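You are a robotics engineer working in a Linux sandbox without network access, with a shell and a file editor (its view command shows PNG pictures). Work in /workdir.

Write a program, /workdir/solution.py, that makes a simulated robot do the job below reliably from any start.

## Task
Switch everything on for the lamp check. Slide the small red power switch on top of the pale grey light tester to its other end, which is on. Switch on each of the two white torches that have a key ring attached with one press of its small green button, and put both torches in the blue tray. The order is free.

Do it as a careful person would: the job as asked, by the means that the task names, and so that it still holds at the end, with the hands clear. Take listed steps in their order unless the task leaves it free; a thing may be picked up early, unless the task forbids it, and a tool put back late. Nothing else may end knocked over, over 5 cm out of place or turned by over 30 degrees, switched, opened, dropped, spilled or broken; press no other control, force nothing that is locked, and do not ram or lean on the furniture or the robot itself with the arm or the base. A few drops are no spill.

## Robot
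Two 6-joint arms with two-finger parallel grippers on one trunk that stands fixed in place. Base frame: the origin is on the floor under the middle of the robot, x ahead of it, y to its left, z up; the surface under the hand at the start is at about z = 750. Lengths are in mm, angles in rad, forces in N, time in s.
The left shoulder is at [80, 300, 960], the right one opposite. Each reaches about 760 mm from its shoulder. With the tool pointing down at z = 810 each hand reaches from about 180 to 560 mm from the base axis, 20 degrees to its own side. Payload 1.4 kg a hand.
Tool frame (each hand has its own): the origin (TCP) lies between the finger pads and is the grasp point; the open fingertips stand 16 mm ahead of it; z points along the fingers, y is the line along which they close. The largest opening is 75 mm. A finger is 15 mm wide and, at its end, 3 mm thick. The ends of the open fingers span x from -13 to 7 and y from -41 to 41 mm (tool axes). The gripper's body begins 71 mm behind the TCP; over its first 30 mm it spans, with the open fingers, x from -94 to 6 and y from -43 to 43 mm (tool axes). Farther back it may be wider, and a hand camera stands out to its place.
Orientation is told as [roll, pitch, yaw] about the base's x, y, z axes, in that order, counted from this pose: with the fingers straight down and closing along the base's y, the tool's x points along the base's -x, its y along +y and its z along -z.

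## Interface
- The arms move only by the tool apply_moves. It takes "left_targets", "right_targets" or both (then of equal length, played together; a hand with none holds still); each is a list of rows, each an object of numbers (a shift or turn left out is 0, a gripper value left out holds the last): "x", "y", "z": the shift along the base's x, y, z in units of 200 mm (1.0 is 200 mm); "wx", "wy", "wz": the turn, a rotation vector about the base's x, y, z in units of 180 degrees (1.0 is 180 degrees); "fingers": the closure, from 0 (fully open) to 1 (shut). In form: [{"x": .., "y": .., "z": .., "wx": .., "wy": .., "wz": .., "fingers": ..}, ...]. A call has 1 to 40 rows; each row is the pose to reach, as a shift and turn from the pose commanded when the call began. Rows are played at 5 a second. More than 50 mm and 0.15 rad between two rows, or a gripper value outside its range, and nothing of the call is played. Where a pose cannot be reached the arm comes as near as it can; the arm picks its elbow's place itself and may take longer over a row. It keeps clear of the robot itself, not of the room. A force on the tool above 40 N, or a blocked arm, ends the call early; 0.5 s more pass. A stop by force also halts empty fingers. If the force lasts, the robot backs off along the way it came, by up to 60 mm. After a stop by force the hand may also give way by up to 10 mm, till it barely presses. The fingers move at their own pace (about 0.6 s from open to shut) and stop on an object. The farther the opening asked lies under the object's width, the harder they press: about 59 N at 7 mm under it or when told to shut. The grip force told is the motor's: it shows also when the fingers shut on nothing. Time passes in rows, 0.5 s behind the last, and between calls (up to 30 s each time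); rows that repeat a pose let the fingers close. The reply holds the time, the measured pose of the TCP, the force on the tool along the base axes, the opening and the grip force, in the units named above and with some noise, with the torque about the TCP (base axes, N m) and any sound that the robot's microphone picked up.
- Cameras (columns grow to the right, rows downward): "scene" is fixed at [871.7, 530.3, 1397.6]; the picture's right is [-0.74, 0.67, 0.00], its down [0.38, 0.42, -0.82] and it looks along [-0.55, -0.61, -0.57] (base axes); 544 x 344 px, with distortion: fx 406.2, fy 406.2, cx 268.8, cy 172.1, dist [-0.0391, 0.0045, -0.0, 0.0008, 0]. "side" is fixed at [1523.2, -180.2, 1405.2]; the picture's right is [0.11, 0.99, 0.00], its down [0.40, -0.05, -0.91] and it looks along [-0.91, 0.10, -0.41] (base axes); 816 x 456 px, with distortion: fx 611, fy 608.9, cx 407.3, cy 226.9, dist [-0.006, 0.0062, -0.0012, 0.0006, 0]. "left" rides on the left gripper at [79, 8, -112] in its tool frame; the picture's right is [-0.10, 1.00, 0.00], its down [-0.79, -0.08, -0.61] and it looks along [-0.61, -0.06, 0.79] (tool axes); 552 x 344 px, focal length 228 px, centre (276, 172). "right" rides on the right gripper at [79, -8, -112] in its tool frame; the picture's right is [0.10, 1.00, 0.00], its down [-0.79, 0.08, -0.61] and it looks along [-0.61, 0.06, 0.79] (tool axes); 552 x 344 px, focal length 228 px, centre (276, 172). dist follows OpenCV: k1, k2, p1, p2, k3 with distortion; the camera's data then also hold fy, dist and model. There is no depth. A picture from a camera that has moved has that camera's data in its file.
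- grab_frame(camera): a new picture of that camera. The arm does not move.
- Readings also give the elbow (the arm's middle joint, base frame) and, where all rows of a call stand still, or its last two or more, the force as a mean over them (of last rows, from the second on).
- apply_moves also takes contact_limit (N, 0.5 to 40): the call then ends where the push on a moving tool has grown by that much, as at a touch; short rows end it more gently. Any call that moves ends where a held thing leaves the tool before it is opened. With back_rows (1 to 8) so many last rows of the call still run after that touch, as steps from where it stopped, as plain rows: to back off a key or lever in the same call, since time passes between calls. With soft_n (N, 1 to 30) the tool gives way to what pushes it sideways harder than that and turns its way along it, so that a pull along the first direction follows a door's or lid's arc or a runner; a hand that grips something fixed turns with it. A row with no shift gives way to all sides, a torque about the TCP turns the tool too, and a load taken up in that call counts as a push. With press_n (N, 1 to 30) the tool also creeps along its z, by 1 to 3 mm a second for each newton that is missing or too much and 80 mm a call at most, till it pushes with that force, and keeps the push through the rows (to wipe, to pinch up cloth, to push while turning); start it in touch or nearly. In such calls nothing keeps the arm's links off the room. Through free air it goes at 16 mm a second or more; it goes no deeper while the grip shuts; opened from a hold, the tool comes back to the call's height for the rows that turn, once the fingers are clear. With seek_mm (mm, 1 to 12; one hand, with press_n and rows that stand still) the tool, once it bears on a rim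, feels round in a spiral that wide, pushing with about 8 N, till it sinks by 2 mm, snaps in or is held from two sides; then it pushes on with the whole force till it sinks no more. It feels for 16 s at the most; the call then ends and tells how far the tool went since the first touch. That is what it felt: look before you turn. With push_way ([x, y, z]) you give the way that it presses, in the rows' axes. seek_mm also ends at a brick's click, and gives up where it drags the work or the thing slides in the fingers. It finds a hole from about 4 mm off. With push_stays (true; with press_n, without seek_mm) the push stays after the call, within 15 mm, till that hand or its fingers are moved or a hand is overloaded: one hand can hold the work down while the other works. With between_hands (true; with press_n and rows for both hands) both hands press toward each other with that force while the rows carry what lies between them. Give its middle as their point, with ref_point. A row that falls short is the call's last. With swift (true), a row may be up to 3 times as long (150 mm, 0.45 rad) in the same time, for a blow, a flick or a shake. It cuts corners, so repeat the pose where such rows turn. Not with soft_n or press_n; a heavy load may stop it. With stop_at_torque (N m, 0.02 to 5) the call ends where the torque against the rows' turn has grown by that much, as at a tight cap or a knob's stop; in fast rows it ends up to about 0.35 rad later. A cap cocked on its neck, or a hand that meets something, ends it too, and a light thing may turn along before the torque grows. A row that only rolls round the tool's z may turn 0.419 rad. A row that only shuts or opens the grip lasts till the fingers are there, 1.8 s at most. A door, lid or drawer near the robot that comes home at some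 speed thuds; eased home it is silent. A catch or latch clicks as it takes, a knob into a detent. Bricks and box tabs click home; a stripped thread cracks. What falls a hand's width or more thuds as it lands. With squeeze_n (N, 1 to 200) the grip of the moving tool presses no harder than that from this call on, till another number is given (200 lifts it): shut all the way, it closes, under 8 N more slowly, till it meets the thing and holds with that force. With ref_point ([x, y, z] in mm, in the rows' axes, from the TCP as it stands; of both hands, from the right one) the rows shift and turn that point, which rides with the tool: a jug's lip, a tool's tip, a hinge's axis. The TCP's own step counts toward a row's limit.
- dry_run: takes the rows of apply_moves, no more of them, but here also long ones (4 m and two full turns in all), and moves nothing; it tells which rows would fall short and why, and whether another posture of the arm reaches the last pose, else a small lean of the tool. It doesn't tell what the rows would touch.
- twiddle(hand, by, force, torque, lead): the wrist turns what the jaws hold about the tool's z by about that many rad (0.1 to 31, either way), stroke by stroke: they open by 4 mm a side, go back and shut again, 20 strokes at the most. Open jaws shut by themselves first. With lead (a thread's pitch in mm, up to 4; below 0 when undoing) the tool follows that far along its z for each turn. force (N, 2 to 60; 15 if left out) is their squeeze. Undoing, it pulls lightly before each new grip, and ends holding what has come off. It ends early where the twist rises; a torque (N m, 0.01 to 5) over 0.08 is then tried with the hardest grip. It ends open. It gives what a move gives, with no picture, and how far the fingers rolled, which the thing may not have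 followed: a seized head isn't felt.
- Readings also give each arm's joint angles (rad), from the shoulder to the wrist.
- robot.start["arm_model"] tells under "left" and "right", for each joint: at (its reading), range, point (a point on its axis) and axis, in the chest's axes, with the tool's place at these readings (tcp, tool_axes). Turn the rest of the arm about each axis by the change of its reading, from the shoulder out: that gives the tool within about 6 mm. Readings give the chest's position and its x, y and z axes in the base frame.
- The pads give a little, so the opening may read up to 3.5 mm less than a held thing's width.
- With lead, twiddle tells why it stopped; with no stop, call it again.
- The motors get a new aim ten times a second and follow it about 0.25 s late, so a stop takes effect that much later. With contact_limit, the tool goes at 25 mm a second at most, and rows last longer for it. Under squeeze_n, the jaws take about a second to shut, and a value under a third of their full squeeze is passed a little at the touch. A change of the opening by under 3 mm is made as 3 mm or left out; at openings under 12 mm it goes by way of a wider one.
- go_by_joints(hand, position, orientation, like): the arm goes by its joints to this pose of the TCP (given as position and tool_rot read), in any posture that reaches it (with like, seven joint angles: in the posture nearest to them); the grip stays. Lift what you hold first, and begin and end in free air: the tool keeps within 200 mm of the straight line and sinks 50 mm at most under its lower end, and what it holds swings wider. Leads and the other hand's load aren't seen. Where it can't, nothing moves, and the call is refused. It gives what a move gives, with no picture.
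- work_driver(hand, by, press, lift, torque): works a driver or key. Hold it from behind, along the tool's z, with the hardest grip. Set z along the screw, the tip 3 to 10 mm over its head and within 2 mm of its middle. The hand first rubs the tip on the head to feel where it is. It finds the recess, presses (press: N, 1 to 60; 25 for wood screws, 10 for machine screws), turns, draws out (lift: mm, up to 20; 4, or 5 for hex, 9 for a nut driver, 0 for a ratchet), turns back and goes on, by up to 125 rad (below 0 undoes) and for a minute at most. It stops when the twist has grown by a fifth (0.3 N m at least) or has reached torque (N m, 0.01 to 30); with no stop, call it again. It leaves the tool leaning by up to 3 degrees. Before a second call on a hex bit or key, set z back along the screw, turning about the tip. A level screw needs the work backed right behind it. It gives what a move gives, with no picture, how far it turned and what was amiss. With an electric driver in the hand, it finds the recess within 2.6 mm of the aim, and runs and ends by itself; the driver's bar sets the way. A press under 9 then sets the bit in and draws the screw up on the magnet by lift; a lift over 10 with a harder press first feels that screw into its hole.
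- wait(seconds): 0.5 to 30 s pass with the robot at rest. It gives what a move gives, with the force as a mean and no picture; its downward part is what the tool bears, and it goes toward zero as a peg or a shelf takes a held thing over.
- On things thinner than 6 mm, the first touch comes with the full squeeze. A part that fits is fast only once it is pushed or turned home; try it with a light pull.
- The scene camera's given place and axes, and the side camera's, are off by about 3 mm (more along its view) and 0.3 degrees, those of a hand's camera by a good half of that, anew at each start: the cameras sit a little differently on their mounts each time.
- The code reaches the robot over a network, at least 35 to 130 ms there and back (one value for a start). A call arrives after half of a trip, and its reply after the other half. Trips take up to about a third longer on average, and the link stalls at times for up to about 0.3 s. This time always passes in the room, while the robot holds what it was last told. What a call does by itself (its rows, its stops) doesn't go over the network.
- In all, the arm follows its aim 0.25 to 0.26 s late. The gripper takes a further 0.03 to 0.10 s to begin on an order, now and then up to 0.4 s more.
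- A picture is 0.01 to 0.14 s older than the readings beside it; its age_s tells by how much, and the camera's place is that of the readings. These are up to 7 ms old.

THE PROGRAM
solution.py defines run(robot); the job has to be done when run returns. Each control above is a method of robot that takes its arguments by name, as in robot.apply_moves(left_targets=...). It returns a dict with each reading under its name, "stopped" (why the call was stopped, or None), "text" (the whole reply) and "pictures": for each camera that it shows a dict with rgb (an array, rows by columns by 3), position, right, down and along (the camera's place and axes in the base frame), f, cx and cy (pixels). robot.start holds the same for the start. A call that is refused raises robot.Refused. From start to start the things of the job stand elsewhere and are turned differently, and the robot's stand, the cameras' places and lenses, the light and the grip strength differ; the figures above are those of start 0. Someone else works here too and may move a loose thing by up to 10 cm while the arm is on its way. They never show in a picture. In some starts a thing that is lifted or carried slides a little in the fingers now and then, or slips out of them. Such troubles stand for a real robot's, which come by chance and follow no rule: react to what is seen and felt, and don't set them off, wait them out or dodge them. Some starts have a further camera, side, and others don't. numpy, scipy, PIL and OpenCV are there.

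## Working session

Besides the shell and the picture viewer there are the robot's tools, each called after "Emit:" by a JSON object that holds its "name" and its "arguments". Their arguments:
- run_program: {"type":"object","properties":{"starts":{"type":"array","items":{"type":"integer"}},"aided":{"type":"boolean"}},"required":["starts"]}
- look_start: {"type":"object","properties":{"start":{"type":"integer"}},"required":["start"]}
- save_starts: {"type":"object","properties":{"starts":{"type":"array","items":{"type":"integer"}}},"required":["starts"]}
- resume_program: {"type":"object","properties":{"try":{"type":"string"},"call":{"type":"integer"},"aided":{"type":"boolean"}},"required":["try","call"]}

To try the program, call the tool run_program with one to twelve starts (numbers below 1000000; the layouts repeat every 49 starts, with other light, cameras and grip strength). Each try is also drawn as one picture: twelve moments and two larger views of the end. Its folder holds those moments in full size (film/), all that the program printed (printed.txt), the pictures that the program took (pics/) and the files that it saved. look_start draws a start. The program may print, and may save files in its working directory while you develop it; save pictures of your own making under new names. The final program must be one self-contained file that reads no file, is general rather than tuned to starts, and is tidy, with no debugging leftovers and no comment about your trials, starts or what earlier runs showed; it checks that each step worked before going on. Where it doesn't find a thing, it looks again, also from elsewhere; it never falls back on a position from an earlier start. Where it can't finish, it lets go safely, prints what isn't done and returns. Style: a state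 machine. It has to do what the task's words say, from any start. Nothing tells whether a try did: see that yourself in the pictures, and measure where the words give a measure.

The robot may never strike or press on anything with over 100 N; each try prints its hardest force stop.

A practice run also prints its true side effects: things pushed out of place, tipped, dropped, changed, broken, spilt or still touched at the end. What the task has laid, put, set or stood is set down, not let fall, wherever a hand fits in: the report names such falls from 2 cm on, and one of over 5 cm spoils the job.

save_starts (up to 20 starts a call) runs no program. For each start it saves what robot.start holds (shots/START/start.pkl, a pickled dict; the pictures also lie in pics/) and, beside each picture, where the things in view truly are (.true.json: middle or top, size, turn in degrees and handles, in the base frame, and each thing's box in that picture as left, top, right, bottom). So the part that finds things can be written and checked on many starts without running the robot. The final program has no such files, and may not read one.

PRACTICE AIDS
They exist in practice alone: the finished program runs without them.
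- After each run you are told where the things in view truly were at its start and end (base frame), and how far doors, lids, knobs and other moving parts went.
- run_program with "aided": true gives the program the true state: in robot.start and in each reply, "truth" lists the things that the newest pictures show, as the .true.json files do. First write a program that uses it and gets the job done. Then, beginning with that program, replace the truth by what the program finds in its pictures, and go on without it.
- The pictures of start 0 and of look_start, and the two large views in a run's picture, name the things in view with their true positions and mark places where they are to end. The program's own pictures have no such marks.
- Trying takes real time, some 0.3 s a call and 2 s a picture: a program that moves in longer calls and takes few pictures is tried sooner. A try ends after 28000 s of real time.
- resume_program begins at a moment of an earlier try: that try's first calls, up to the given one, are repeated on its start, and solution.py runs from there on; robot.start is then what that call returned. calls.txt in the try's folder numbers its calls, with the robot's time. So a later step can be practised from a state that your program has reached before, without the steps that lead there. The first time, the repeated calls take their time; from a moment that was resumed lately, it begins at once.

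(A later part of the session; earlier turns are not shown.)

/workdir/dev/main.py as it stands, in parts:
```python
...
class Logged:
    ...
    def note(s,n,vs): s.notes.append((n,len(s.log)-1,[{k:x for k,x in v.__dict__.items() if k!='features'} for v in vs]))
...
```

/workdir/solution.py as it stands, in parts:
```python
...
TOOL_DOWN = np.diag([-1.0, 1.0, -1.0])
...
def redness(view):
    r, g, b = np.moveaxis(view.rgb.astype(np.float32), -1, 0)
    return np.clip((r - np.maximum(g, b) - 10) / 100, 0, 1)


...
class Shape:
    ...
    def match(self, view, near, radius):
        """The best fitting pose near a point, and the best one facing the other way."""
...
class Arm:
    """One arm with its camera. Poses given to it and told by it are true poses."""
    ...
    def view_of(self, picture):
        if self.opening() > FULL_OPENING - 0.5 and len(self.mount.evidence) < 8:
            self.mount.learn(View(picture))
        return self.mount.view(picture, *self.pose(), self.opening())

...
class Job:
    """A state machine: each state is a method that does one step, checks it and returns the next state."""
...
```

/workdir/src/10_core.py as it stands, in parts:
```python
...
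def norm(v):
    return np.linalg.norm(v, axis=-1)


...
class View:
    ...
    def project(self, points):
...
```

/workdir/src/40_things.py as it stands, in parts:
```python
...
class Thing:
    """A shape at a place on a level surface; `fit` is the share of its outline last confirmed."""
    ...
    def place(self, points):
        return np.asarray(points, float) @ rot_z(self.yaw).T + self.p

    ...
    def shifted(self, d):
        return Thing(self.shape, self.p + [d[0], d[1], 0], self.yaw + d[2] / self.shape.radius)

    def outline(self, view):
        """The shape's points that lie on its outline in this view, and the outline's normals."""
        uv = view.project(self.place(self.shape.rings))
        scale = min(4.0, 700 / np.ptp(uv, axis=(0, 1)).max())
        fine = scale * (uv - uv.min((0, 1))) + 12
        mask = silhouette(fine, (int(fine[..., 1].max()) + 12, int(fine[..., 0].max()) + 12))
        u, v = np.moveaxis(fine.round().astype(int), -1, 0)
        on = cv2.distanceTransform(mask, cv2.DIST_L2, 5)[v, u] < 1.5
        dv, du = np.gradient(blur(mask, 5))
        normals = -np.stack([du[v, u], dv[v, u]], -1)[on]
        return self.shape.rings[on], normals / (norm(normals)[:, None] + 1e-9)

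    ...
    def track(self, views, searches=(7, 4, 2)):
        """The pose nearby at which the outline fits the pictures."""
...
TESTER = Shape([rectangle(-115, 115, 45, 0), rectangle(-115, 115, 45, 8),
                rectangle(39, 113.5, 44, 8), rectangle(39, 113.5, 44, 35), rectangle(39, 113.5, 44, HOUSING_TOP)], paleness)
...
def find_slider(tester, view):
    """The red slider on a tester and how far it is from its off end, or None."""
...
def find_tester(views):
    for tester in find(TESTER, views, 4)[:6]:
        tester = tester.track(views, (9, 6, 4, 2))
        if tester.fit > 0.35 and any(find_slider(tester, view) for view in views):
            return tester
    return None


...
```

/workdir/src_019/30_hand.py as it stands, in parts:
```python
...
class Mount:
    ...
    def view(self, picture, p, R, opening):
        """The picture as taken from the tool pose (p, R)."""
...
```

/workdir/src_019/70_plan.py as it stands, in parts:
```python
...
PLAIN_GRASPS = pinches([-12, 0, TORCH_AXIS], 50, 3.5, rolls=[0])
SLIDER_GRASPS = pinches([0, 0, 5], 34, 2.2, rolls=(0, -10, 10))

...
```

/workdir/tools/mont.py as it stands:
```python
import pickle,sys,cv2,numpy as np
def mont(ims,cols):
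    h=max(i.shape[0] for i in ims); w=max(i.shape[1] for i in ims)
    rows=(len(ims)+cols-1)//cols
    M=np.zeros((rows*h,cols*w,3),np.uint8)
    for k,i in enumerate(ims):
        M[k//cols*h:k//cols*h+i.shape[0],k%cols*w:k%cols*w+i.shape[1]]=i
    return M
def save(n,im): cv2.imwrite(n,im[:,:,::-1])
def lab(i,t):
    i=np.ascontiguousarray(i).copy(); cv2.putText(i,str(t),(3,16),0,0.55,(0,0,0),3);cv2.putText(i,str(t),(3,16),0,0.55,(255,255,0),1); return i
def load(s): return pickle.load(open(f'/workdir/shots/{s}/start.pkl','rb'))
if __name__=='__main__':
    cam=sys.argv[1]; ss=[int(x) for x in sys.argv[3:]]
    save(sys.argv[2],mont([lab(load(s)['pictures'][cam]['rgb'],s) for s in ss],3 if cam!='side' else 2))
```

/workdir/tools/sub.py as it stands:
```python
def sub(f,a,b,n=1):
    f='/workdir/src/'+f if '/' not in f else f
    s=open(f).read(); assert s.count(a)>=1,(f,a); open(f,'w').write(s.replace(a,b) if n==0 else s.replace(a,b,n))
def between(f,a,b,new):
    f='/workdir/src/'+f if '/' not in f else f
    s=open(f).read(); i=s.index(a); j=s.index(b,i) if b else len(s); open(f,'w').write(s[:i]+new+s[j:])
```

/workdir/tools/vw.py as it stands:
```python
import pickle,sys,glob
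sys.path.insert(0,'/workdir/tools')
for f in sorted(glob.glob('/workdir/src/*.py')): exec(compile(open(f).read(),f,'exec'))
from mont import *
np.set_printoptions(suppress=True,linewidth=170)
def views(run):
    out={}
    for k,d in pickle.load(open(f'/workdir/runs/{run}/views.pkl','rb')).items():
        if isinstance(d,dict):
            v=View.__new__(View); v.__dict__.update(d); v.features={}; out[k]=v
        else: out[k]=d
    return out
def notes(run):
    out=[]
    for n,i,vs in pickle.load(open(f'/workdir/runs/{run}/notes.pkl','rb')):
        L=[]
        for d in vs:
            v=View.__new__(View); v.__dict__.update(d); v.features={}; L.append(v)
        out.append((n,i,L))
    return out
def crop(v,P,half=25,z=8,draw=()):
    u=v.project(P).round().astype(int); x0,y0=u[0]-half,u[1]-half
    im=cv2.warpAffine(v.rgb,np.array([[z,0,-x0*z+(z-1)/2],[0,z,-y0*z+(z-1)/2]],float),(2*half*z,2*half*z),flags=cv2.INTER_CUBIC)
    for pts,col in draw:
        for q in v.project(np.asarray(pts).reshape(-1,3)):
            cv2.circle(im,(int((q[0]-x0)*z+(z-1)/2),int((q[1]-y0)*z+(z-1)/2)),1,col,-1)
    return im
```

```bash
cd /workdir && python - <<'EOF'
exec(open('/workdir/tools/vw.py').read())
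ims=[]
for run,ii,tp in (('024_start950013',(34,70,79),([440,300,750],0)),('024_start940027',(47,54,60),([544,200,750],0))):
    t=Thing(TESTER,*tp)
    for n,i,vs in notes(run):
        if n!='survey' and i in ii:
            v=vs[0]; im=v.rgb.copy(); print(run,i,v.tool[0].round(),v.mount.round(1))
            pts,_=t.outline(v)
            for q in v.project(t.place(pts)).round().astype(int): cv2.circle(im,tuple(map(int,q)),1,(255,0,255),-1)
            ims.append(im)
cv2.imwrite('v/a.png',np.vstack([np.hstack(ims[:3]),np.hstack(ims[3:6])])[...,::-1])
EOF
```

```text
024_start950013 34 [488. 273. 879.] [  79.     6.2 -112.4]
024_start950013 70 [489. 271. 890.] [  79.     6.2 -112.4]
024_start950013 79 [490. 269. 832.] [  79.     6.2 -112.4]
024_start940027 47 [588. 174. 877.] [  81.9    7.4 -113.8]
024_start940027 54 [586. 171. 851.] [  81.9    7.4 -113.8]
024_start940027 60 [603. 170. 829.] [  81.9    7.4 -113.8]
```

View /workdir/v/a.png

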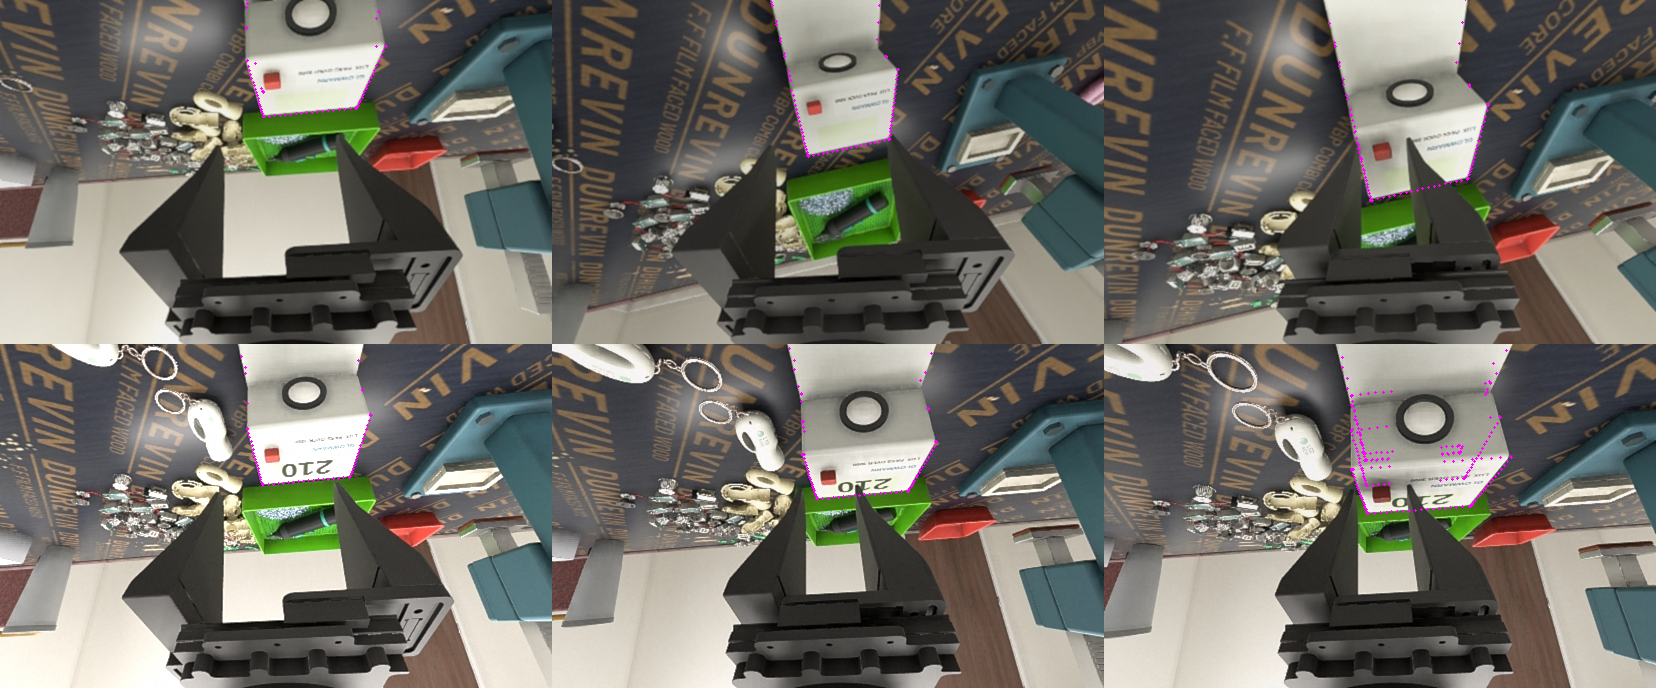

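```bash
cd /workdir && python - <<'EOF'
import sys; sys.path.insert(0,'tools')
from sub import *
sub('40_things.py','''        uv = view.project(self.place(self.shape.rings))
        scale = min(''','''        uv = view.project(self.place(self.shape.rings))
        # For the points far outside the picture, their ring's most central one stands in.
        out = norm(uv - view.centre)
        uv = np.where((out > 600)[..., None], uv[np.arange(len(uv)), out.argmin(1)][:, None], uv)
        scale = min(''')
sub('40_things.py','''        on = cv2.distanceTransform(mask, cv2.DIST_L2, 5)[v, u] < 1.5
''','''        on = (cv2.distanceTransform(mask, cv2.DIST_L2, 5)[v, u] < 1.5) & (out <= 600)
''')
EOF
cat > tools/testertest.py <<'EOF'
exec(open('/workdir/tools/vw.py').read())
import re,io,contextlib as cl
from multiprocessing import Pool
cv2.setNumThreads(1)
def one(d):
    run=d.split('/')[-1]; N=notes(run); out=[]
    rng=np.random.default_rng(1)
    S=[(i,vs) for n,i,vs in N if n=='survey']
    idx=[int(l.split()[-1]) for l in open(d+'/dbg.txt') if l.startswith('   tester')]
    t0=find_tester(S[0][1]); t=t0
    for n,i,vs in N:
        if n=='survey' or i not in idx[:6]: continue
        v=vs[0]; res=[]
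        for k in range(3):
            prior=t.shifted(rng.normal(0,2,3)*(k>0))
            r=prior.track([v],(16,9,5,2)); s=r.fit>0.35 and find_slider(r,v)
            res.append((round(float(r.fit),2),s and round(float(s.travel),1)))
            if k==0 and s: nt=r
        if res[0][1]: t=nt
        out.append('/'.join(f'{a:.1f}:{b}' for a,b in res) if np.ptp([a for a,b in res])>0.15 or not all(b for a,b in res) else f'{res[0][0]}:{res[0][1]}')
    return run,out
if __name__=='__main__':
    with Pool(2) as P:
        for r,o in P.map(one,sorted(sum((glob.glob(f'/workdir/runs/{a}_start*') for a in sys.argv[1:]),[]))): print(r,*o)
EOF
python tools/testertest.py 024 023 019
```

```text
019_start22 0.99:0.7 0.91:0.9 0.86:1.2 0.93:10.9
019_start23 0.98:0.5 0.86:0.9 0.82:1.1 0.94:10.6
019_start24 0.99:0.7 0.9:1.1 0.81:1.6 0.97:11.0
019_start25 0.99:0.7 0.92:0.9 0.86:1.0 0.97:10.3
019_start26 0.92:1.0 0.82:1.1 0.67:1.8 0.86:10.8
019_start28 0.99:0.8 0.9:1.0 0.81:1.5 0.94:10.7
019_start29 0.91:1.5 0.83:1.9 0.65:1.9 0.9:11.7
019_start343002 0.88:1.1 0.84:1.4 0.63:1.8 0.93:11.7
019_start49006 0.99:0.7 0.91:1.1 0.82:1.3 0.97:10.9
019_start4917 0.96:0.8 0.88:1.2 0.83:1.5 0.93:11.3
019_start735000 0.93:1.3 0.87:1.5 0.82:1.8 0.91:11.3
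019_start98009 0.97:0.8 0.88:1.4 0.8:1.6 0.94:11.3
023_start26 0.9:1.0 0.82:1.2 0.72:1.4 0.9:10.9
023_start27 0.93:0.7 0.88:1.0 0.83:1.2 0.85:10.5
023_start28 1.0:0.7 0.9:1.0 0.82:1.3 0.91:10.7
023_start343002 0.93:1.2 0.86:1.9 0.58:1.5 0.93:11.5
023_start49006 0.99:0.7 0.91:1.0 0.82:1.4 0.96:10.8
023_start6 0.99:0.9 0.87:1.4 0.82:1.4 0.93:11.2
024_start900034 0.91:1.2 0.86:1.9 0.63:1.7 0.91:11.3
024_start910031 0.96:1.0 0.88:1.3 0.77:1.7 0.91:11.1
024_start910041 0.94:0.5 0.88:1.1 0.77:1.3 0.92:10.1
024_start920031 1.0:0.7 0.92:1.2 0.83:1.4 0.93:10.7
024_start930026 0.94:1.2 0.88:1.1 0.8:1.5 0.8:1.8 0.89:11.1
024_start940027 0.96:1.3 0.89:1.8 0.6:2.0/0.7:1.9/0.7:1.9 0.93:9.7 0.87:10.2 0.85:10.6
024_start940033 1.0:1.0 0.88:0.9 0.82:1.3 0.97:11.1
024_start950013 0.91:0.7 0.87:1.6 0.88:1.6 0.96:0.3 0.89:0.5 0.68:1.1
```

```bash
cd /workdir && cat > dev/slideprobe.py <<'EOF'

_bear=Arm.bear; _slide=Job.slide; _push=Arm.push
def _blob(self,tag):
    v=self.view_of(self.robot.grab_frame(camera=self.hand)["pictures"][self.hand]); self.robot.note('probe',[v])
    r=redness(v); r[:, :200]=0; r[:,350:]=0; r[:100]=0; r[230:]=0
    rows=np.clip(r.max(1)/max(r.max(),1e-3)*2,0,1); ys=np.nonzero(rows>0.5)[0]
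    print('   blob',tag,(ys.min(),ys.max(),round(float((r.sum(1)@np.arange(len(r)))/r.sum()),1)) if len(ys) else None)
def bear(self,pose,force):
    _bear(self,pose,force); _blob(self,round(float(norm(force[:2])),1))
def push(self,*a):
    _blob(self,'grip'); _push(self,*a)
def slide(self):
    _slide(self); return None
Arm.bear=bear; Arm.push=push; Job.slide=slide
EOF
cat src/*.py dev/slideprobe.py dev/main.py > solution.py && python -c "exec(open('solution.py').read())"
```

```text
(no output)
```

Emit:
{"name": "run_program", "arguments": {"starts": [940027,940033,20,21]}}

```text
start 940027: the program ran to its end; ended at 85 s after 56 calls; force stops 0; side effects: none; picture: runs/025_start940027/film.png
truly, at the start (base frame, mm): tester power slider middle [597.0, 171.0, 817.0], slid to 0.0 (shut 0.0, open 10.0); torch middle [529.0, 45.0, 762.0], turned -134.0 degrees; blue parts tray middle [479.0, -300.0, 770.0], turned 118.0 degrees; torch middle [627.0, 108.0, 762.0], turned -1.0 degrees; light tester middle [540.0, 200.0, 781.0], turned -90.0 degrees; press lever middle [689.0, 462.0, 1002.0], turned to -0.0 degrees (shut 0.0, open 100.0); press ram middle [740.0, 420.0, 910.0], slid to -0.0 (shut 0.0, open 52.0); screw jar middle [610.0, 610.0, 780.0], turned 90.0 degrees; steel parts dish middle [450.0, 670.0, 767.0], turned 90.0 degrees; mating upper half middle [720.0, 88.0, 757.0], turned 41.0 degrees; torch middle [690.0, 570.0, 762.0], turned 159.0 degrees; light module middle [731.0, -70.0, 755.0], turned -96.0 degrees; index card middle [660.0, -620.0, 751.0], turned 90.0 degrees; hair tie middle [817.0, -412.0, 811.0], turned 90.0 degrees; microfibre cloth middle [448.0, -713.0, 753.0], its own corners [[556.0, -815.0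, 753.0], [551.0, -611.0, 753.0], [345.0, -615.0, 753.0], [350.0, -819.0, 754.0]], 100% lying open; light module middle [770.0, -109.0, 755.0], turned -80.0 degrees
truly, at the end (base frame, mm): tester power slider middle [622.0, 171.0, 817.0], slid to 10.0 (shut 0.0, open 10.0); torch middle [529.0, 45.0, 762.0], turned -134.0 degrees; blue parts tray middle [479.0, -300.0, 770.0], turned 118.0 degrees; torch middle [627.0, 108.0, 762.0], turned -1.0 degrees; light tester middle [554.0, 199.0, 781.0], turned -90.0 degrees; mating upper half middle [720.0, 88.0, 757.0], turned 41.0 degrees; lower shell middle [735.0, 49.0, 757.0], turned 71.0 degrees; mating upper half middle [799.0, 85.0, 755.0], turned 161.0 degrees; mating upper half middle [780.0, 43.0, 757.0], turned -166.0 degrees; light module middle [734.0, -11.0, 757.0], turned -131.0 degrees; mating upper half middle [835.0, 78.0, 775.0], turned 119.0 degrees; mating upper half middle [791.0, 13.0, 759.0], turned 112.0 degrees; press ram middle [740.0, 420.0, 910.0], slid to -0.0 (shut 0.0, open 52.0); light module middle [766.0, -27.0, 757.0], turned -106.0 degrees; mating upper half middle [823.0, 29.0, 773.0], turned 121.0 degrees; cordless screwdriver middle [869.0, 207.0, 770.0], turned -147.0 degrees
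truly, parts that move: tester power slider slides from 0 (shut) to 10 (open) mm: 0 at the start, 0 to 10 on the way, 10 at the end; press lever turns from 0 (shut) to 100 (open) degrees: -0 at the start, -0 to -0 on the way, -0 at the end; press ram slides from 0 (shut) to 52 (open) mm: -0 at the start, -0 to -0 on the way, -0 at the end; tuck box lid turns from 0 (shut) to 150 (open) degrees: -0 at the start, -0 to -0 on the way, -0 at the end
Not done: 2 of the torches not switched on; 2 of the torches not in the tray

start 940033: the program ran to its end; ended at 81 s after 54 calls; force stops 0; side effects: none; picture: runs/025_start940033/film.png
truly, at the start (base frame, mm): tester power slider middle [547.0, 221.0, 817.0], slid to 0.0 (shut 0.0, open 10.0); torch middle [459.0, 50.0, 762.0], turned -165.0 degrees; blue parts tray middle [427.0, -326.0, 770.0], turned -142.0 degrees; torch middle [599.0, 150.0, 762.0], turned -66.0 degrees; light tester middle [490.0, 250.0, 781.0], turned -90.0 degrees; press ram middle [690.0, 470.0, 910.0], slid to -0.0 (shut 0.0, open 52.0); mating upper half middle [670.0, 138.0, 757.0], turned 41.0 degrees; press lever middle [639.0, 512.0, 1002.0], turned to -0.0 degrees (shut 0.0, open 100.0); index card middle [610.0, -570.0, 751.0], turned 90.0 degrees; lower shell middle [685.0, 99.0, 757.0], turned 71.0 degrees; hair tie middle [767.0, -362.0, 811.0], turned 90.0 degrees; tuck box lid middle [770.0, -370.0, 804.0], turned to -0.0 degrees (shut 0.0, open 150.0); microfibre cloth middle [398.0, -663.0, 753.0], its own corners [[506.0, -765.0, 753.0], [501.0, -561.0, 753.0], [295.0, -565.0, 753.0], [300.0, -769.0, 754.0]], 100% lying open; tuck box middle [767.0, -370.0, 777.0], turned 90.0 degrees; light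 module middle [684.0, 39.0, 757.0], turned -131.0 degrees; mating upper half middle [749.0, 135.0, 755.0], turned 161.0 degrees
truly, at the end (base frame, mm): tester power slider middle [557.0, 221.0, 817.0], slid to 10.0 (shut 0.0, open 10.0); torch middle [459.0, 50.0, 762.0], turned -165.0 degrees; blue parts tray middle [427.0, -326.0, 770.0], turned -142.0 degrees; torch middle [599.0, 150.0, 762.0], turned -66.0 degrees; light tester middle [490.0, 250.0, 781.0], turned -90.0 degrees; mating upper half middle [670.0, 138.0, 757.0], turned 41.0 degrees; lower shell middle [685.0, 99.0, 757.0], turned 71.0 degrees; mating upper half middle [749.0, 135.0, 755.0], turned 161.0 degrees; mating upper half middle [730.0, 93.0, 757.0], turned -166.0 degrees; light module middle [684.0, 39.0, 757.0], turned -131.0 degrees; mating upper half middle [785.0, 128.0, 775.0], turned 119.0 degrees; mating upper half middle [741.0, 63.0, 759.0], turned 112.0 degrees; press ram middle [690.0, 470.0, 910.0], slid to -0.0 (shut 0.0, open 52.0); light module middle [716.0, 23.0, 757.0], turned -106.0 degrees; mating upper half middle [773.0, 79.0, 773.0], turned 121.0 degrees; cordless screwdriver middle [819.0, 257.0, 770.0], turned -147.0 degrees
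truly, parts that move: tester power slider slides from 0 (shut) to 10 (open) mm: 0 at the start, 0 to 10 on the way, 10 at the end; press ram slides from 0 (shut) to 52 (open) mm: -0 at the start, -0 to -0 on the way, -0 at the end; press lever turns from 0 (shut) to 100 (open) degrees: -0 at the start, -0 to -0 on the way, -0 at the end; tuck box lid turns from 0 (shut) to 150 (open) degrees: -0 at the start, -0 to -0 on the way, -0 at the end; torch button slides from 0 (shut) to 1 (open) mm: -0 at the start, -0 to -0 on the way, -0 at the end
Not done: 2 of the torches not switched on; 2 of the torches not in the tray

start 20: the program ran to its end; ended at 83 s after 59 calls; force stops 0; side effects: none; picture: runs/025_start20/film.png
truly, at the start (base frame, mm): tester power slider middle [547.0, 221.0, 817.0], slid to 0.0 (shut 0.0, open 10.0); torch middle [417.0, -44.0, 762.0], turned 13.0 degrees; blue parts tray middle [377.0, -264.0, 770.0], turned -77.0 degrees; torch middle [596.0, 45.0, 762.0], turned 4.0 degrees; light tester middle [490.0, 250.0, 781.0], turned -90.0 degrees; press ram middle [690.0, 470.0, 910.0], slid to -0.0 (shut 0.0, open 52.0); press lever middle [639.0, 512.0, 1002.0], turned to -0.0 degrees (shut 0.0, open 100.0); mating upper half middle [670.0, 138.0, 757.0], turned 41.0 degrees; index card middle [610.0, -570.0, 751.0], turned 90.0 degrees; lower shell middle [685.0, 99.0, 757.0], turned 71.0 degrees; hair tie middle [767.0, -362.0, 811.0], turned 90.0 degrees; tuck box lid middle [770.0, -370.0, 804.0], turned to -0.0 degrees (shut 0.0, open 150.0); microfibre cloth middle [398.0, -663.0, 753.0], its own corners [[506.0, -765.0, 753.0], [501.0, -561.0, 753.0], [295.0, -565.0, 753.0], [300.0, -769.0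, 754.0]], 100% lying open; tuck box middle [767.0, -370.0, 777.0], turned 90.0 degrees; screw jar middle [560.0, 660.0, 780.0], turned 90.0 degrees; light module middle [684.0, 39.0, 757.0], turned -131.0 degrees
truly, at the end (base frame, mm): tester power slider middle [557.0, 221.0, 817.0], slid to 10.0 (shut 0.0, open 10.0); torch middle [417.0, -44.0, 762.0], turned 13.0 degrees; blue parts tray middle [377.0, -264.0, 770.0], turned -77.0 degrees; torch middle [596.0, 45.0, 762.0], turned 4.0 degrees; light tester middle [490.0, 250.0, 781.0], turned -90.0 degrees; mating upper half middle [670.0, 138.0, 757.0], turned 41.0 degrees; lower shell middle [685.0, 99.0, 757.0], turned 71.0 degrees; mating upper half middle [749.0, 135.0, 755.0], turned 161.0 degrees; mating upper half middle [730.0, 93.0, 757.0], turned -166.0 degrees; light module middle [684.0, 39.0, 757.0], turned -131.0 degrees; mating upper half middle [785.0, 128.0, 775.0], turned 119.0 degrees; mating upper half middle [741.0, 63.0, 759.0], turned 112.0 degrees; press ram middle [690.0, 470.0, 910.0], slid to -0.0 (shut 0.0, open 52.0); light module middle [716.0, 23.0, 757.0], turned -106.0 degrees; mating upper half middle [773.0, 79.0, 773.0], turned 121.0 degrees; screwdriver direction slider middle [817.0, 269.0, 787.0], slid to 0.0 (shut 0.0, open 7.0)
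truly, parts that move: tester power slider slides from 0 (shut) to 10 (open) mm: 0 at the start, 0 to 10 on the way, 10 at the end; press ram slides from 0 (shut) to 52 (open) mm: -0 at the start, -0 to -0 on the way, -0 at the end; press lever turns from 0 (shut) to 100 (open) degrees: -0 at the start, -0 to -0 on the way, -0 at the end; tuck box lid turns from 0 (shut) to 150 (open) degrees: -0 at the start, -0 to -0 on the way, -0 at the end; screwdriver direction slider slides from 0 (shut) to 7 (open) mm: 0 at the start, 0 to 0 on the way, 0 at the end
Not done: 2 of the torches not switched on; 2 of the torches not in the tray

start 21: the program ran to its end; ended at 76 s after 43 calls; force stops 0; side effects: none; picture: runs/025_start21/film.png
truly, at the start (base frame, mm): tester power slider middle [597.0, 271.0, 817.0], slid to 0.0 (shut 0.0, open 10.0); torch middle [508.0, 104.0, 762.0], turned -79.0 degrees; blue parts tray middle [418.0, -97.0, 770.0], turned 170.0 degrees; torch middle [649.0, 215.0, 762.0], turned 64.0 degrees; light tester middle [540.0, 300.0, 781.0], turned -90.0 degrees; microfibre cloth middle [448.0, -613.0, 753.0], its own corners [[556.0, -715.0, 753.0], [551.0, -511.0, 753.0], [345.0, -515.0, 753.0], [350.0, -719.0, 754.0]], 100% lying open; mating upper half middle [720.0, 188.0, 757.0], turned 41.0 degrees; index card middle [660.0, -520.0, 751.0], turned 90.0 degrees; lower shell middle [735.0, 149.0, 757.0], turned 71.0 degrees; press ram middle [740.0, 520.0, 910.0], slid to -0.0 (shut 0.0, open 52.0); press lever middle [689.0, 562.0, 1002.0], turned to -0.0 degrees (shut 0.0, open 100.0); light module middle [734.0, 89.0, 757.0], turned -131.0 degrees; hair tie middle [817.0, -312.0, 811.0], turned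 90.0 degrees; tuck box lid middle [820.0, -320.0, 804.0], turned to -0.0 degrees (shut 0.0, open 150.0); mating upper half middle [780.0, 143.0, 757.0], turned -166.0 degrees; tuck box middle [817.0, -320.0, 777.0], turned 90.0 degrees
truly, at the end (base frame, mm): tester power slider middle [607.0, 271.0, 817.0], slid to 10.0 (shut 0.0, open 10.0); torch middle [508.0, 104.0, 762.0], turned -79.0 degrees; blue parts tray middle [418.0, -97.0, 770.0], turned 170.0 degrees; torch middle [649.0, 215.0, 762.0], turned 64.0 degrees; light tester middle [540.0, 300.0, 781.0], turned -90.0 degrees; mating upper half middle [720.0, 188.0, 757.0], turned 41.0 degrees; lower shell middle [735.0, 149.0, 757.0], turned 71.0 degrees; mating upper half middle [799.0, 185.0, 755.0], turned 161.0 degrees; mating upper half middle [780.0, 143.0, 757.0], turned -166.0 degrees; light module middle [734.0, 89.0, 757.0], turned -131.0 degrees; mating upper half middle [791.0, 113.0, 759.0], turned 112.0 degrees; mating upper half middle [835.0, 178.0, 775.0], turned 119.0 degrees; light module middle [766.0, 73.0, 757.0], turned -106.0 degrees; mating upper half middle [823.0, 129.0, 773.0], turned 121.0 degrees; press ram middle [740.0, 520.0, 910.0], slid to -0.0 (shut 0.0, open 52.0); cordless screwdriver middle [869.0, 307.0, 770.0], turned -147.0 degrees
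truly, parts that move: tester power slider slides from 0 (shut) to 10 (open) mm: 0 at the start, 0 to 10 on the way, 10 at the end; press ram slides from 0 (shut) to 52 (open) mm: -0 at the start, -0 to -0 on the way, -0 at the end; press lever turns from 0 (shut) to 100 (open) degrees: -0 at the start, -0 to -0 on the way, -0 at the end; tuck box lid turns from 0 (shut) to 150 (open) degrees: -0 at the start, -0 to -0 on the way, -0 at the end
Not done: 2 of the torches not switched on; 2 of the torches not in the tray
```

```bash
cd /workdir && for d in runs/025_*; do echo "== $d"; grep -E "miss|blob|gone|tester" $d/dbg.txt | sed -E 's/ +/ /g' | cut -c1-110 | awk '/tester|miss/{printf "\n%s",$0; next}{printf " |%s",$0}'; echo; done; python - <<'EOF'
exec(open('/workdir/tools/vw.py').read())
rows=[]
for run in ('025_start940027','025_start20','025_start21'):
    P=[vs[0] for n,i,vs in notes(run) if n=='probe']
    sel=[P[0],P[1],P[len(P)//2],P[-3],P[-1]]
    rows.append(np.hstack([cv2.resize(v.rgb[125:185,245:305],None,fx=5,fy=5,interpolation=cv2.INTER_CUBIC) for v in sel]))
cv2.imwrite('v/a.png',np.vstack(rows)[...,::-1])
EOF
```

```text
== runs/025_start20

 tester [489. 249.5 750. ] 0.1 0.99 (array([546.7, 220.9, 812. ]), 0.7, 1.0) True 16
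 tester [488.8 249.6 750. ] -0.1 0.91 (array([546.8, 220.9, 812. ]), 1.0, 1.0) True 20
 tester [488.6 249.7 750. ] -0.2 0.81 (array([546.9, 220.8, 812. ]), 1.4, 1.0) True 25
 miss [ 0.1 -2.1 -0.4] [ 0. -0.1 -0. ] | blob grip (134, 171, 154.9) | blob 0.0 (134, 190, 154.8) | blob 5.0 (133, 190, 155.7) | gone 2.1 1.0 | blob 5.0 (143, 190, 154.8) | gone 2.1 0.7 | blob 6.5 (134, 191, 155.2) | gone 2.8 1.0 | blob 8.0 (133, 191, 155.4) | gone 3.9 1.8 | blob 9.5 (142, 171, 154.2) | gone 5.7 3.6 | blob 9.5 (132, 170, 154.6) | gone 6.0 3.6 | blob 11.0 (131, 189, 154.8) | gone 8.4 6.0 | blob 11.0 (140, 188, 153.9) | gone 9.9 7.5 | blob 11.0 (128, 188, 154.0) | gone 11.8 9.4 | blob 11.0 (126, 187, 153.4) | gone 13.4 11.0 | blob 4.0 (127, 172, 153.4) | blob 2.5 (128, 168, 153.0)
 tester [489. 249.6 750. ] -0.1 0.96 (array([556.9, 220.9, 812. ]), 11.0, 1.0) True 59
== runs/025_start21

 tester [537.7 300.1 750. ] -0.1 0.93 (array([596.1, 271.5, 812. ]), 1.5, 1.0) True 16
 tester [537. 300.6 750. ] -0.3 0.86 (array([596.4, 271.7, 812. ]), 2.5, 1.0) True 21
 tester [537.8 300.9 750. ] -1.1 0.63 (array([596. , 271.5, 812. ]), 1.8, 1.0) True 25
 miss [ 0.1 -1.1 0.7] [0.3 0. 0.6] | blob grip (137, 211, 158.7) | blob 0.0 (137, 212, 161.2) | blob 5.0 (137, 208, 157.6) | gone 5.7 4.6 | blob 5.0 (138, 208, 159.4) | gone 11.8 10.7 | blob 4.0 (138, 211, 160.4) | blob 2.5 (138, 212, 159.4)
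 tester [537.5 300.3 750. ] -0.3 0.88 (array([606. , 271.6, 812. ]), 11.7, 1.0) True 43
== runs/025_start940027

 tester [538.4 200.1 750. ] -0.1 0.96 (array([596.6, 171.4, 812. ]), 1.2, 1.0) True 16
 tester [538.1 199.8 750. ] -0.0 0.93 (array([596.8, 171.4, 812. ]), 1.6, 1.0) True 20
 tester [537.3 199.9 750. ] 0.2 0.82 (array([596.5, 171.5, 812. ]), 2.2, 1.0) True 24
 miss [ 0.7 -2.6 0.2] [-0.1 -0.1 -0.3] | blob grip (132, 213, 159.4) | blob 0.0 (132, 213, 159.2) | blob 5.0 (131, 212, 160.4) | gone 2.6 1.5 | blob 5.0 (132, 213, 159.6) | gone 2.8 1.4 | blob 6.5 (132, 213, 159.3) | gone 3.1 1.3 | blob 8.0 (132, 214, 159.6) | gone 3.6 1.5 | blob 9.5 (132, 214, 159.5) | gone 4.5 2.1 | blob 11.0 (132, 214, 158.1) | gone 5.3 2.5 | blob 12.5 (132, 214, 160.1) | gone 6.6 3.5 | blob 14.0 (131, 214, 158.5) | gone 7.8 4.4 | blob 15.5 (101, 204, 155.1) | gone 28.6 25.2 | blob 4.0 (103, 212, 153.8) | blob 2.5 (118, 213, 155.0)
 tester [552.7 199.4 750. ] 0.5 0.93 (array([621.3, 171.3, 812. ]), 11.3, 1.0) True 56
== runs/025_start940033

 tester [488.7 249.2 750. ] 0.0 1.0 (array([546.7, 220.3, 812. ]), 0.9, 1.0) True 16
 tester [488.4 249.3 750. ] -0.1 0.91 (array([546.6, 220.3, 812. ]), 1.2, 1.0) True 19
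 tester [488.3 249. 750. ] -0.0 0.78 (array([546.7, 220.3, 812. ]), 1.4, 1.0) True 26
 miss [-1.1 0.7 -0.1] [ 0.1 0.4 -0.2] | blob grip (141, 165, 150.6) | blob 0.0 (141, 165, 150.5) | blob 5.0 (141, 163, 150.3) | gone 2.8 1.7 | blob 5.0 (141, 163, 150.3) | gone 3.0 1.6 | blob 6.5 (140, 163, 150.3) | gone 5.1 3.7 | blob 6.5 (140, 162, 150.2) | gone 6.2 4.4 | blob 8.0 (139, 161, 150.1) | gone 8.5 6.7 | blob 8.0 (137, 170, 150.1) | gone 10.7 8.9 | blob 8.0 (135, 165, 150.1) | gone 13.0 11.2 | blob 4.0 (136, 166, 150.2) | blob 2.5 (136, 166, 149.9)
 tester [488.9 249.3 750. ] -0.1 0.93 (array([556.7, 220.4, 812. ]), 10.8, 1.0) True 54
```

View /workdir/v/a.png

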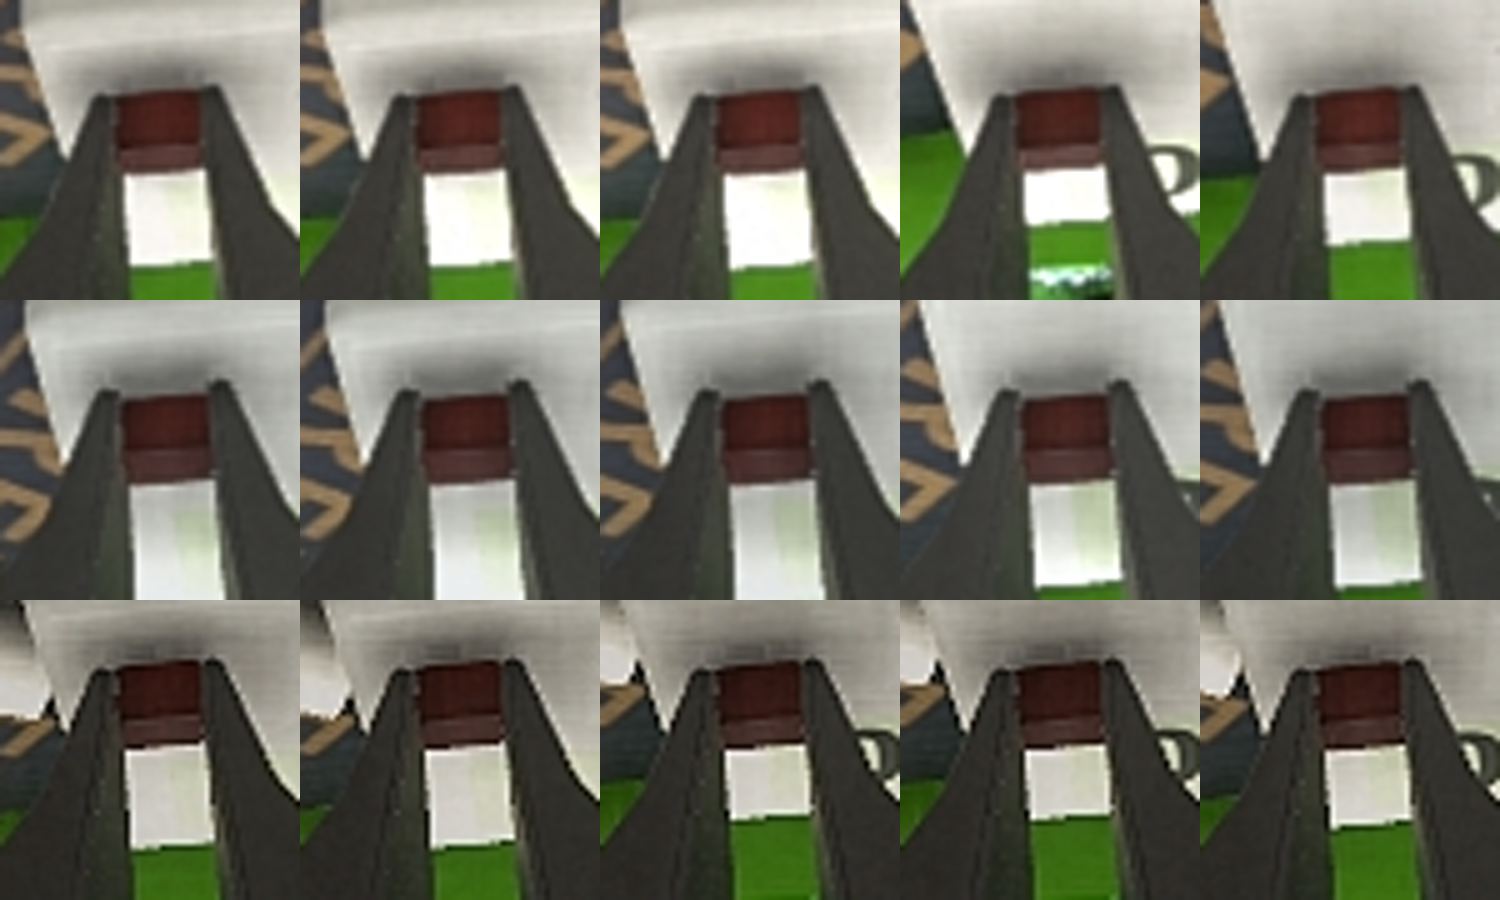

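```bash
cd /workdir && sed -i 's/SLIDER_GRASPS = pinches(\[0, 0, 5\], 34, 2.2, rolls=(0, -10, 10))/SLIDER_GRASPS = pinches([0, 0, 5], 34, 4.2, rolls=(0, -10, 10))/' src/70_plan.py && cat > dev/slideprobe.py <<'EOF'

_slide=Job.slide
def slide(self):
    _slide(self); print('hold',Rotation.from_matrix(self.hold.R @ TOOL_DOWN).as_euler('ZXY', degrees=True).round() * [1, 1, -1],self.hold.p.round(1)); return None
Job.slide=slide
EOF
cat src/*.py dev/slideprobe.py dev/main.py > solution.py && python -c "exec(open('solution.py').read())"
cat > tools/slid.py <<'EOF'
import glob,re,sys
for d in sorted(sum((glob.glob(f'/workdir/runs/{a}_*') for a in sys.argv[1:]),[])):
    T=open(d+'/dbg.txt').read().split('\n')
    seq=[];f=None;z=None;miss=''
    for l in T:
        m=re.match(r'\s+miss (\[[^\]]*\])',l)
        if m and z is None: miss=m[1]
        m=re.match(r'\s+bear \[([^\]]*)\] \[([^\]]*)\]',l)
        if m:
            v=[float(x) for x in m[1].split()]; f=(v[0]**2+v[1]**2)**.5
            if z is None: z=float(m[2].split()[2])
        m=re.match(r'\s+gone (\S+) (\S+)',l)
        if m: seq.append(f'{f:.0f}:{float(m[1]):.1f}')
    tr=re.findall(r'tester \[\s*(\S+) .*\]\), (\S+), ',"\n".join(T))
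    print(d[14:].ljust(17),miss,z,' '.join(seq)[:150],'|',tr[0],tr[-1],*[l for l in T if l.startswith('hold')])
EOF
```

```text
(no output)
```

Emit:
{"name": "run_program", "arguments": {"starts": [940027,9,15]}}

```text
start 940027: the program ran to its end; ended at 81 s after 42 calls; force stops 0; side effects: none; picture: runs/026_start940027/film.png
truly, at the start (base frame, mm): tester power slider middle [597.0, 171.0, 817.0], slid to 0.0 (shut 0.0, open 10.0); torch middle [529.0, 45.0, 762.0], turned -134.0 degrees; blue parts tray middle [479.0, -300.0, 770.0], turned 118.0 degrees; torch middle [627.0, 108.0, 762.0], turned -1.0 degrees; light tester middle [540.0, 200.0, 781.0], turned -90.0 degrees; press lever middle [689.0, 462.0, 1002.0], turned to -0.0 degrees (shut 0.0, open 100.0); press ram middle [740.0, 420.0, 910.0], slid to -0.0 (shut 0.0, open 52.0); screw jar middle [610.0, 610.0, 780.0], turned 90.0 degrees; steel parts dish middle [450.0, 670.0, 767.0], turned 90.0 degrees; mating upper half middle [720.0, 88.0, 757.0], turned 41.0 degrees; torch middle [690.0, 570.0, 762.0], turned 159.0 degrees; light module middle [731.0, -70.0, 755.0], turned -96.0 degrees; index card middle [660.0, -620.0, 751.0], turned 90.0 degrees; hair tie middle [817.0, -412.0, 811.0], turned 90.0 degrees; microfibre cloth middle [448.0, -713.0, 753.0], its own corners [[556.0, -815.0, 753.0], [551.0, -611.0, 753.0], [345.0, -615.0, 753.0], [350.0, -819.0, 754.0]], 100% lying open; light module middle [770.0, -109.0, 755.0], turned -80.0 degrees
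truly, at the end (base frame, mm): tester power slider middle [607.0, 171.0, 817.0], slid to 10.0 (shut 0.0, open 10.0); torch middle [529.0, 45.0, 762.0], turned -134.0 degrees; blue parts tray middle [479.0, -300.0, 770.0], turned 118.0 degrees; torch middle [627.0, 108.0, 762.0], turned -1.0 degrees; light tester middle [540.0, 200.0, 781.0], turned -90.0 degrees; mating upper half middle [720.0, 88.0, 757.0], turned 41.0 degrees; lower shell middle [735.0, 49.0, 757.0], turned 71.0 degrees; mating upper half middle [799.0, 85.0, 755.0], turned 161.0 degrees; mating upper half middle [780.0, 43.0, 757.0], turned -166.0 degrees; light module middle [734.0, -11.0, 757.0], turned -131.0 degrees; mating upper half middle [835.0, 78.0, 775.0], turned 119.0 degrees; mating upper half middle [791.0, 13.0, 759.0], turned 112.0 degrees; press ram middle [740.0, 420.0, 910.0], slid to -0.0 (shut 0.0, open 52.0); light module middle [766.0, -27.0, 757.0], turned -106.0 degrees; mating upper half middle [823.0, 29.0, 773.0], turned 121.0 degrees; cordless screwdriver middle [869.0, 207.0, 770.0], turned -147.0 degrees
truly, parts that move: tester power slider slides from 0 (shut) to 10 (open) mm: 0 at the start, 0 to 10 on the way, 10 at the end; press lever turns from 0 (shut) to 100 (open) degrees: -0 at the start, -0 to -0 on the way, -0 at the end; press ram slides from 0 (shut) to 52 (open) mm: -0 at the start, -0 to -0 on the way, -0 at the end; tuck box lid turns from 0 (shut) to 150 (open) degrees: -0 at the start, -0 to -0 on the way, -0 at the end
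Not done: 2 of the torches not switched on; 2 of the torches not in the tray

start 9: the program ran to its end; ended at 91 s after 47 calls; force stops 0; side effects: none; picture: runs/026_start9/film.png
truly, at the start (base frame, mm): tester power slider middle [597.0, 271.0, 817.0], slid to 0.0 (shut 0.0, open 10.0); torch middle [470.0, 118.0, 762.0], turned -135.0 degrees; blue parts tray middle [487.0, -79.0, 770.0], turned -79.0 degrees; torch middle [663.0, 129.0, 762.0], turned 9.0 degrees; light tester middle [540.0, 300.0, 781.0], turned -90.0 degrees; microfibre cloth middle [448.0, -613.0, 753.0], its own corners [[556.0, -715.0, 753.0], [551.0, -511.0, 753.0], [345.0, -515.0, 753.0], [350.0, -719.0, 754.0]], 100% lying open; mating upper half middle [720.0, 188.0, 757.0], turned 41.0 degrees; index card middle [660.0, -520.0, 751.0], turned 90.0 degrees; lower shell middle [735.0, 149.0, 757.0], turned 71.0 degrees; press ram middle [740.0, 520.0, 910.0], slid to -0.0 (shut 0.0, open 52.0); press lever middle [689.0, 562.0, 1002.0], turned to -0.0 degrees (shut 0.0, open 100.0); light module middle [734.0, 89.0, 757.0], turned -131.0 degrees; hair tie middle [817.0, -312.0, 811.0], turned 90.0 degrees; tuck box lid middle [820.0, -320.0, 804.0], turned to -0.0 degrees (shut 0.0, open 150.0); mating upper half middle [780.0, 143.0, 757.0], turned -166.0 degrees; tuck box middle [817.0, -320.0, 777.0], turned 90.0 degrees
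truly, at the end (base frame, mm): tester power slider middle [599.0, 271.0, 817.0], slid to 1.9 (shut 0.0, open 10.0); torch middle [470.0, 118.0, 762.0], turned -135.0 degrees; blue parts tray middle [487.0, -79.0, 770.0], turned -79.0 degrees; torch middle [663.0, 129.0, 762.0], turned 9.0 degrees; light tester middle [540.0, 300.0, 781.0], turned -90.0 degrees; mating upper half middle [720.0, 188.0, 757.0], turned 41.0 degrees; lower shell middle [735.0, 149.0, 757.0], turned 71.0 degrees; mating upper half middle [799.0, 185.0, 755.0], turned 161.0 degrees; mating upper half middle [780.0, 143.0, 757.0], turned -166.0 degrees; light module middle [734.0, 89.0, 757.0], turned -131.0 degrees; mating upper half middle [835.0, 178.0, 775.0], turned 119.0 degrees; mating upper half middle [791.0, 113.0, 759.0], turned 112.0 degrees; press ram middle [740.0, 520.0, 910.0], slid to -0.0 (shut 0.0, open 52.0); light module middle [766.0, 73.0, 757.0], turned -106.0 degrees; mating upper half middle [823.0, 129.0, 773.0], turned 121.0 degrees; cordless screwdriver middle [869.0, 307.0, 770.0], turned -147.0 degrees
truly, parts that move: tester power slider slides from 0 (shut) to 10 (open) mm: 0 at the start, 0 to 1.9 on the way, 1.9 at the end; press ram slides from 0 (shut) to 52 (open) mm: -0 at the start, -0 to -0 on the way, -0 at the end; press lever turns from 0 (shut) to 100 (open) degrees: -0 at the start, -0 to -0 on the way, -0 at the end; tuck box lid turns from 0 (shut) to 150 (open) degrees: -0 at the start, -0 to -0 on the way, -0 at the end
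Not done: the tester is not switched on; 2 of the torches not switched on; 2 of the torches not in the tray

start 15: the program ran to its end; ended at 74 s after 40 calls; force stops 0; side effects: none; picture: runs/026_start15/film.png
truly, at the start (base frame, mm): tester power slider middle [497.0, 221.0, 817.0], slid to 0.0 (shut 0.0, open 10.0); torch middle [466.0, 132.0, 762.0], turned -50.0 degrees; blue parts tray middle [368.0, -315.0, 770.0], turned -1.0 degrees; torch middle [459.0, -54.0, 762.0], turned 23.0 degrees; light tester middle [440.0, 250.0, 781.0], turned -90.0 degrees; press ram middle [640.0, 470.0, 910.0], slid to -0.0 (shut 0.0, open 52.0); mating upper half middle [620.0, 138.0, 757.0], turned 41.0 degrees; press lever middle [589.0, 512.0, 1002.0], turned to -0.0 degrees (shut 0.0, open 100.0); hair tie middle [717.0, -362.0, 811.0], turned 90.0 degrees; lower shell middle [635.0, 99.0, 757.0], turned 71.0 degrees; tuck box lid middle [720.0, -370.0, 804.0], turned to -0.0 degrees (shut 0.0, open 150.0); index card middle [560.0, -570.0, 751.0], turned 90.0 degrees; tuck box middle [717.0, -370.0, 777.0], turned 90.0 degrees; mating upper half middle [699.0, 135.0, 755.0], turned 161.0 degrees; mating upper half middle [680.0, 93.0, 757.0], turned -166.0 degrees; light module middle [634.0, 39.0, 757.0], turned -131.0 degrees
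truly, at the end (base frame, mm): tester power slider middle [507.0, 221.0, 817.0], slid to 9.7 (shut 0.0, open 10.0); torch middle [466.0, 132.0, 762.0], turned -50.0 degrees; blue parts tray middle [368.0, -315.0, 770.0], turned -1.0 degrees; torch middle [459.0, -54.0, 762.0], turned 23.0 degrees; light tester middle [440.0, 250.0, 781.0], turned -90.0 degrees; mating upper half middle [620.0, 138.0, 757.0], turned 41.0 degrees; lower shell middle [635.0, 99.0, 757.0], turned 71.0 degrees; mating upper half middle [699.0, 135.0, 755.0], turned 161.0 degrees; mating upper half middle [680.0, 93.0, 757.0], turned -166.0 degrees; light module middle [634.0, 39.0, 757.0], turned -131.0 degrees; mating upper half middle [735.0, 128.0, 775.0], turned 119.0 degrees; mating upper half middle [691.0, 63.0, 759.0], turned 112.0 degrees; press ram middle [640.0, 470.0, 910.0], slid to -0.0 (shut 0.0, open 52.0); light module middle [666.0, 23.0, 757.0], turned -106.0 degrees; mating upper half middle [723.0, 79.0, 773.0], turned 121.0 degrees; screwdriver direction slider middle [767.0, 269.0, 787.0], slid to 0.0 (shut 0.0, open 7.0)
truly, parts that move: tester power slider slides from 0 (shut) to 10 (open) mm: 0 at the start, 0 to 10 on the way, 9.7 at the end; press ram slides from 0 (shut) to 52 (open) mm: -0 at the start, -0 to -0 on the way, -0 at the end; press lever turns from 0 (shut) to 100 (open) degrees: -0 at the start, -0 to -0 on the way, -0 at the end; tuck box lid turns from 0 (shut) to 150 (open) degrees: -0 at the start, -0 to -0 on the way, -0 at the end; torch button slides from 0 (shut) to 1 (open) mm: -0 at the start, -0 to -0 on the way, -0 at the end; screwdriver direction slider slides from 0 (shut) to 7 (open) mm: 0 at the start, 0 to 0 on the way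, 0 at the end
Not done: 2 of the torches not switched on; 2 of the torches not in the tray
```

```bash
cd /workdir && python tools/slid.py 026
```

```text
026_start15       [ 0.5 -0.  -0.3] -2.3 5:1.8 5:3.2 6:11.0 6:12.1 8:12.5 | ('440.2', '0.5') ('440.4', '10.2') hold [-0.  0. 10.] [-5.2  0.  19.4]
026_start9        [-0.2 -1.4 -1.4] -5.3 5:2.5 5:2.6 6:3.0 8:3.7 10:4.1 11:4.6 12:5.0 14:5.9 16:6.9 | ('539.1', '0.6') ('539.2', '2.5') hold [-0.  0. 27.] [-6.7  0.  19.3]
026_start940027   [-1.4 -0.5 -1. ] -3.9 5:3.1 5:5.5 5:6.7 6:10.6 6:13.2 | ('538.5', '1.0') ('538.4', '11.4') hold [-0.  0. 27.] [-6.7  0.  19.3]
```

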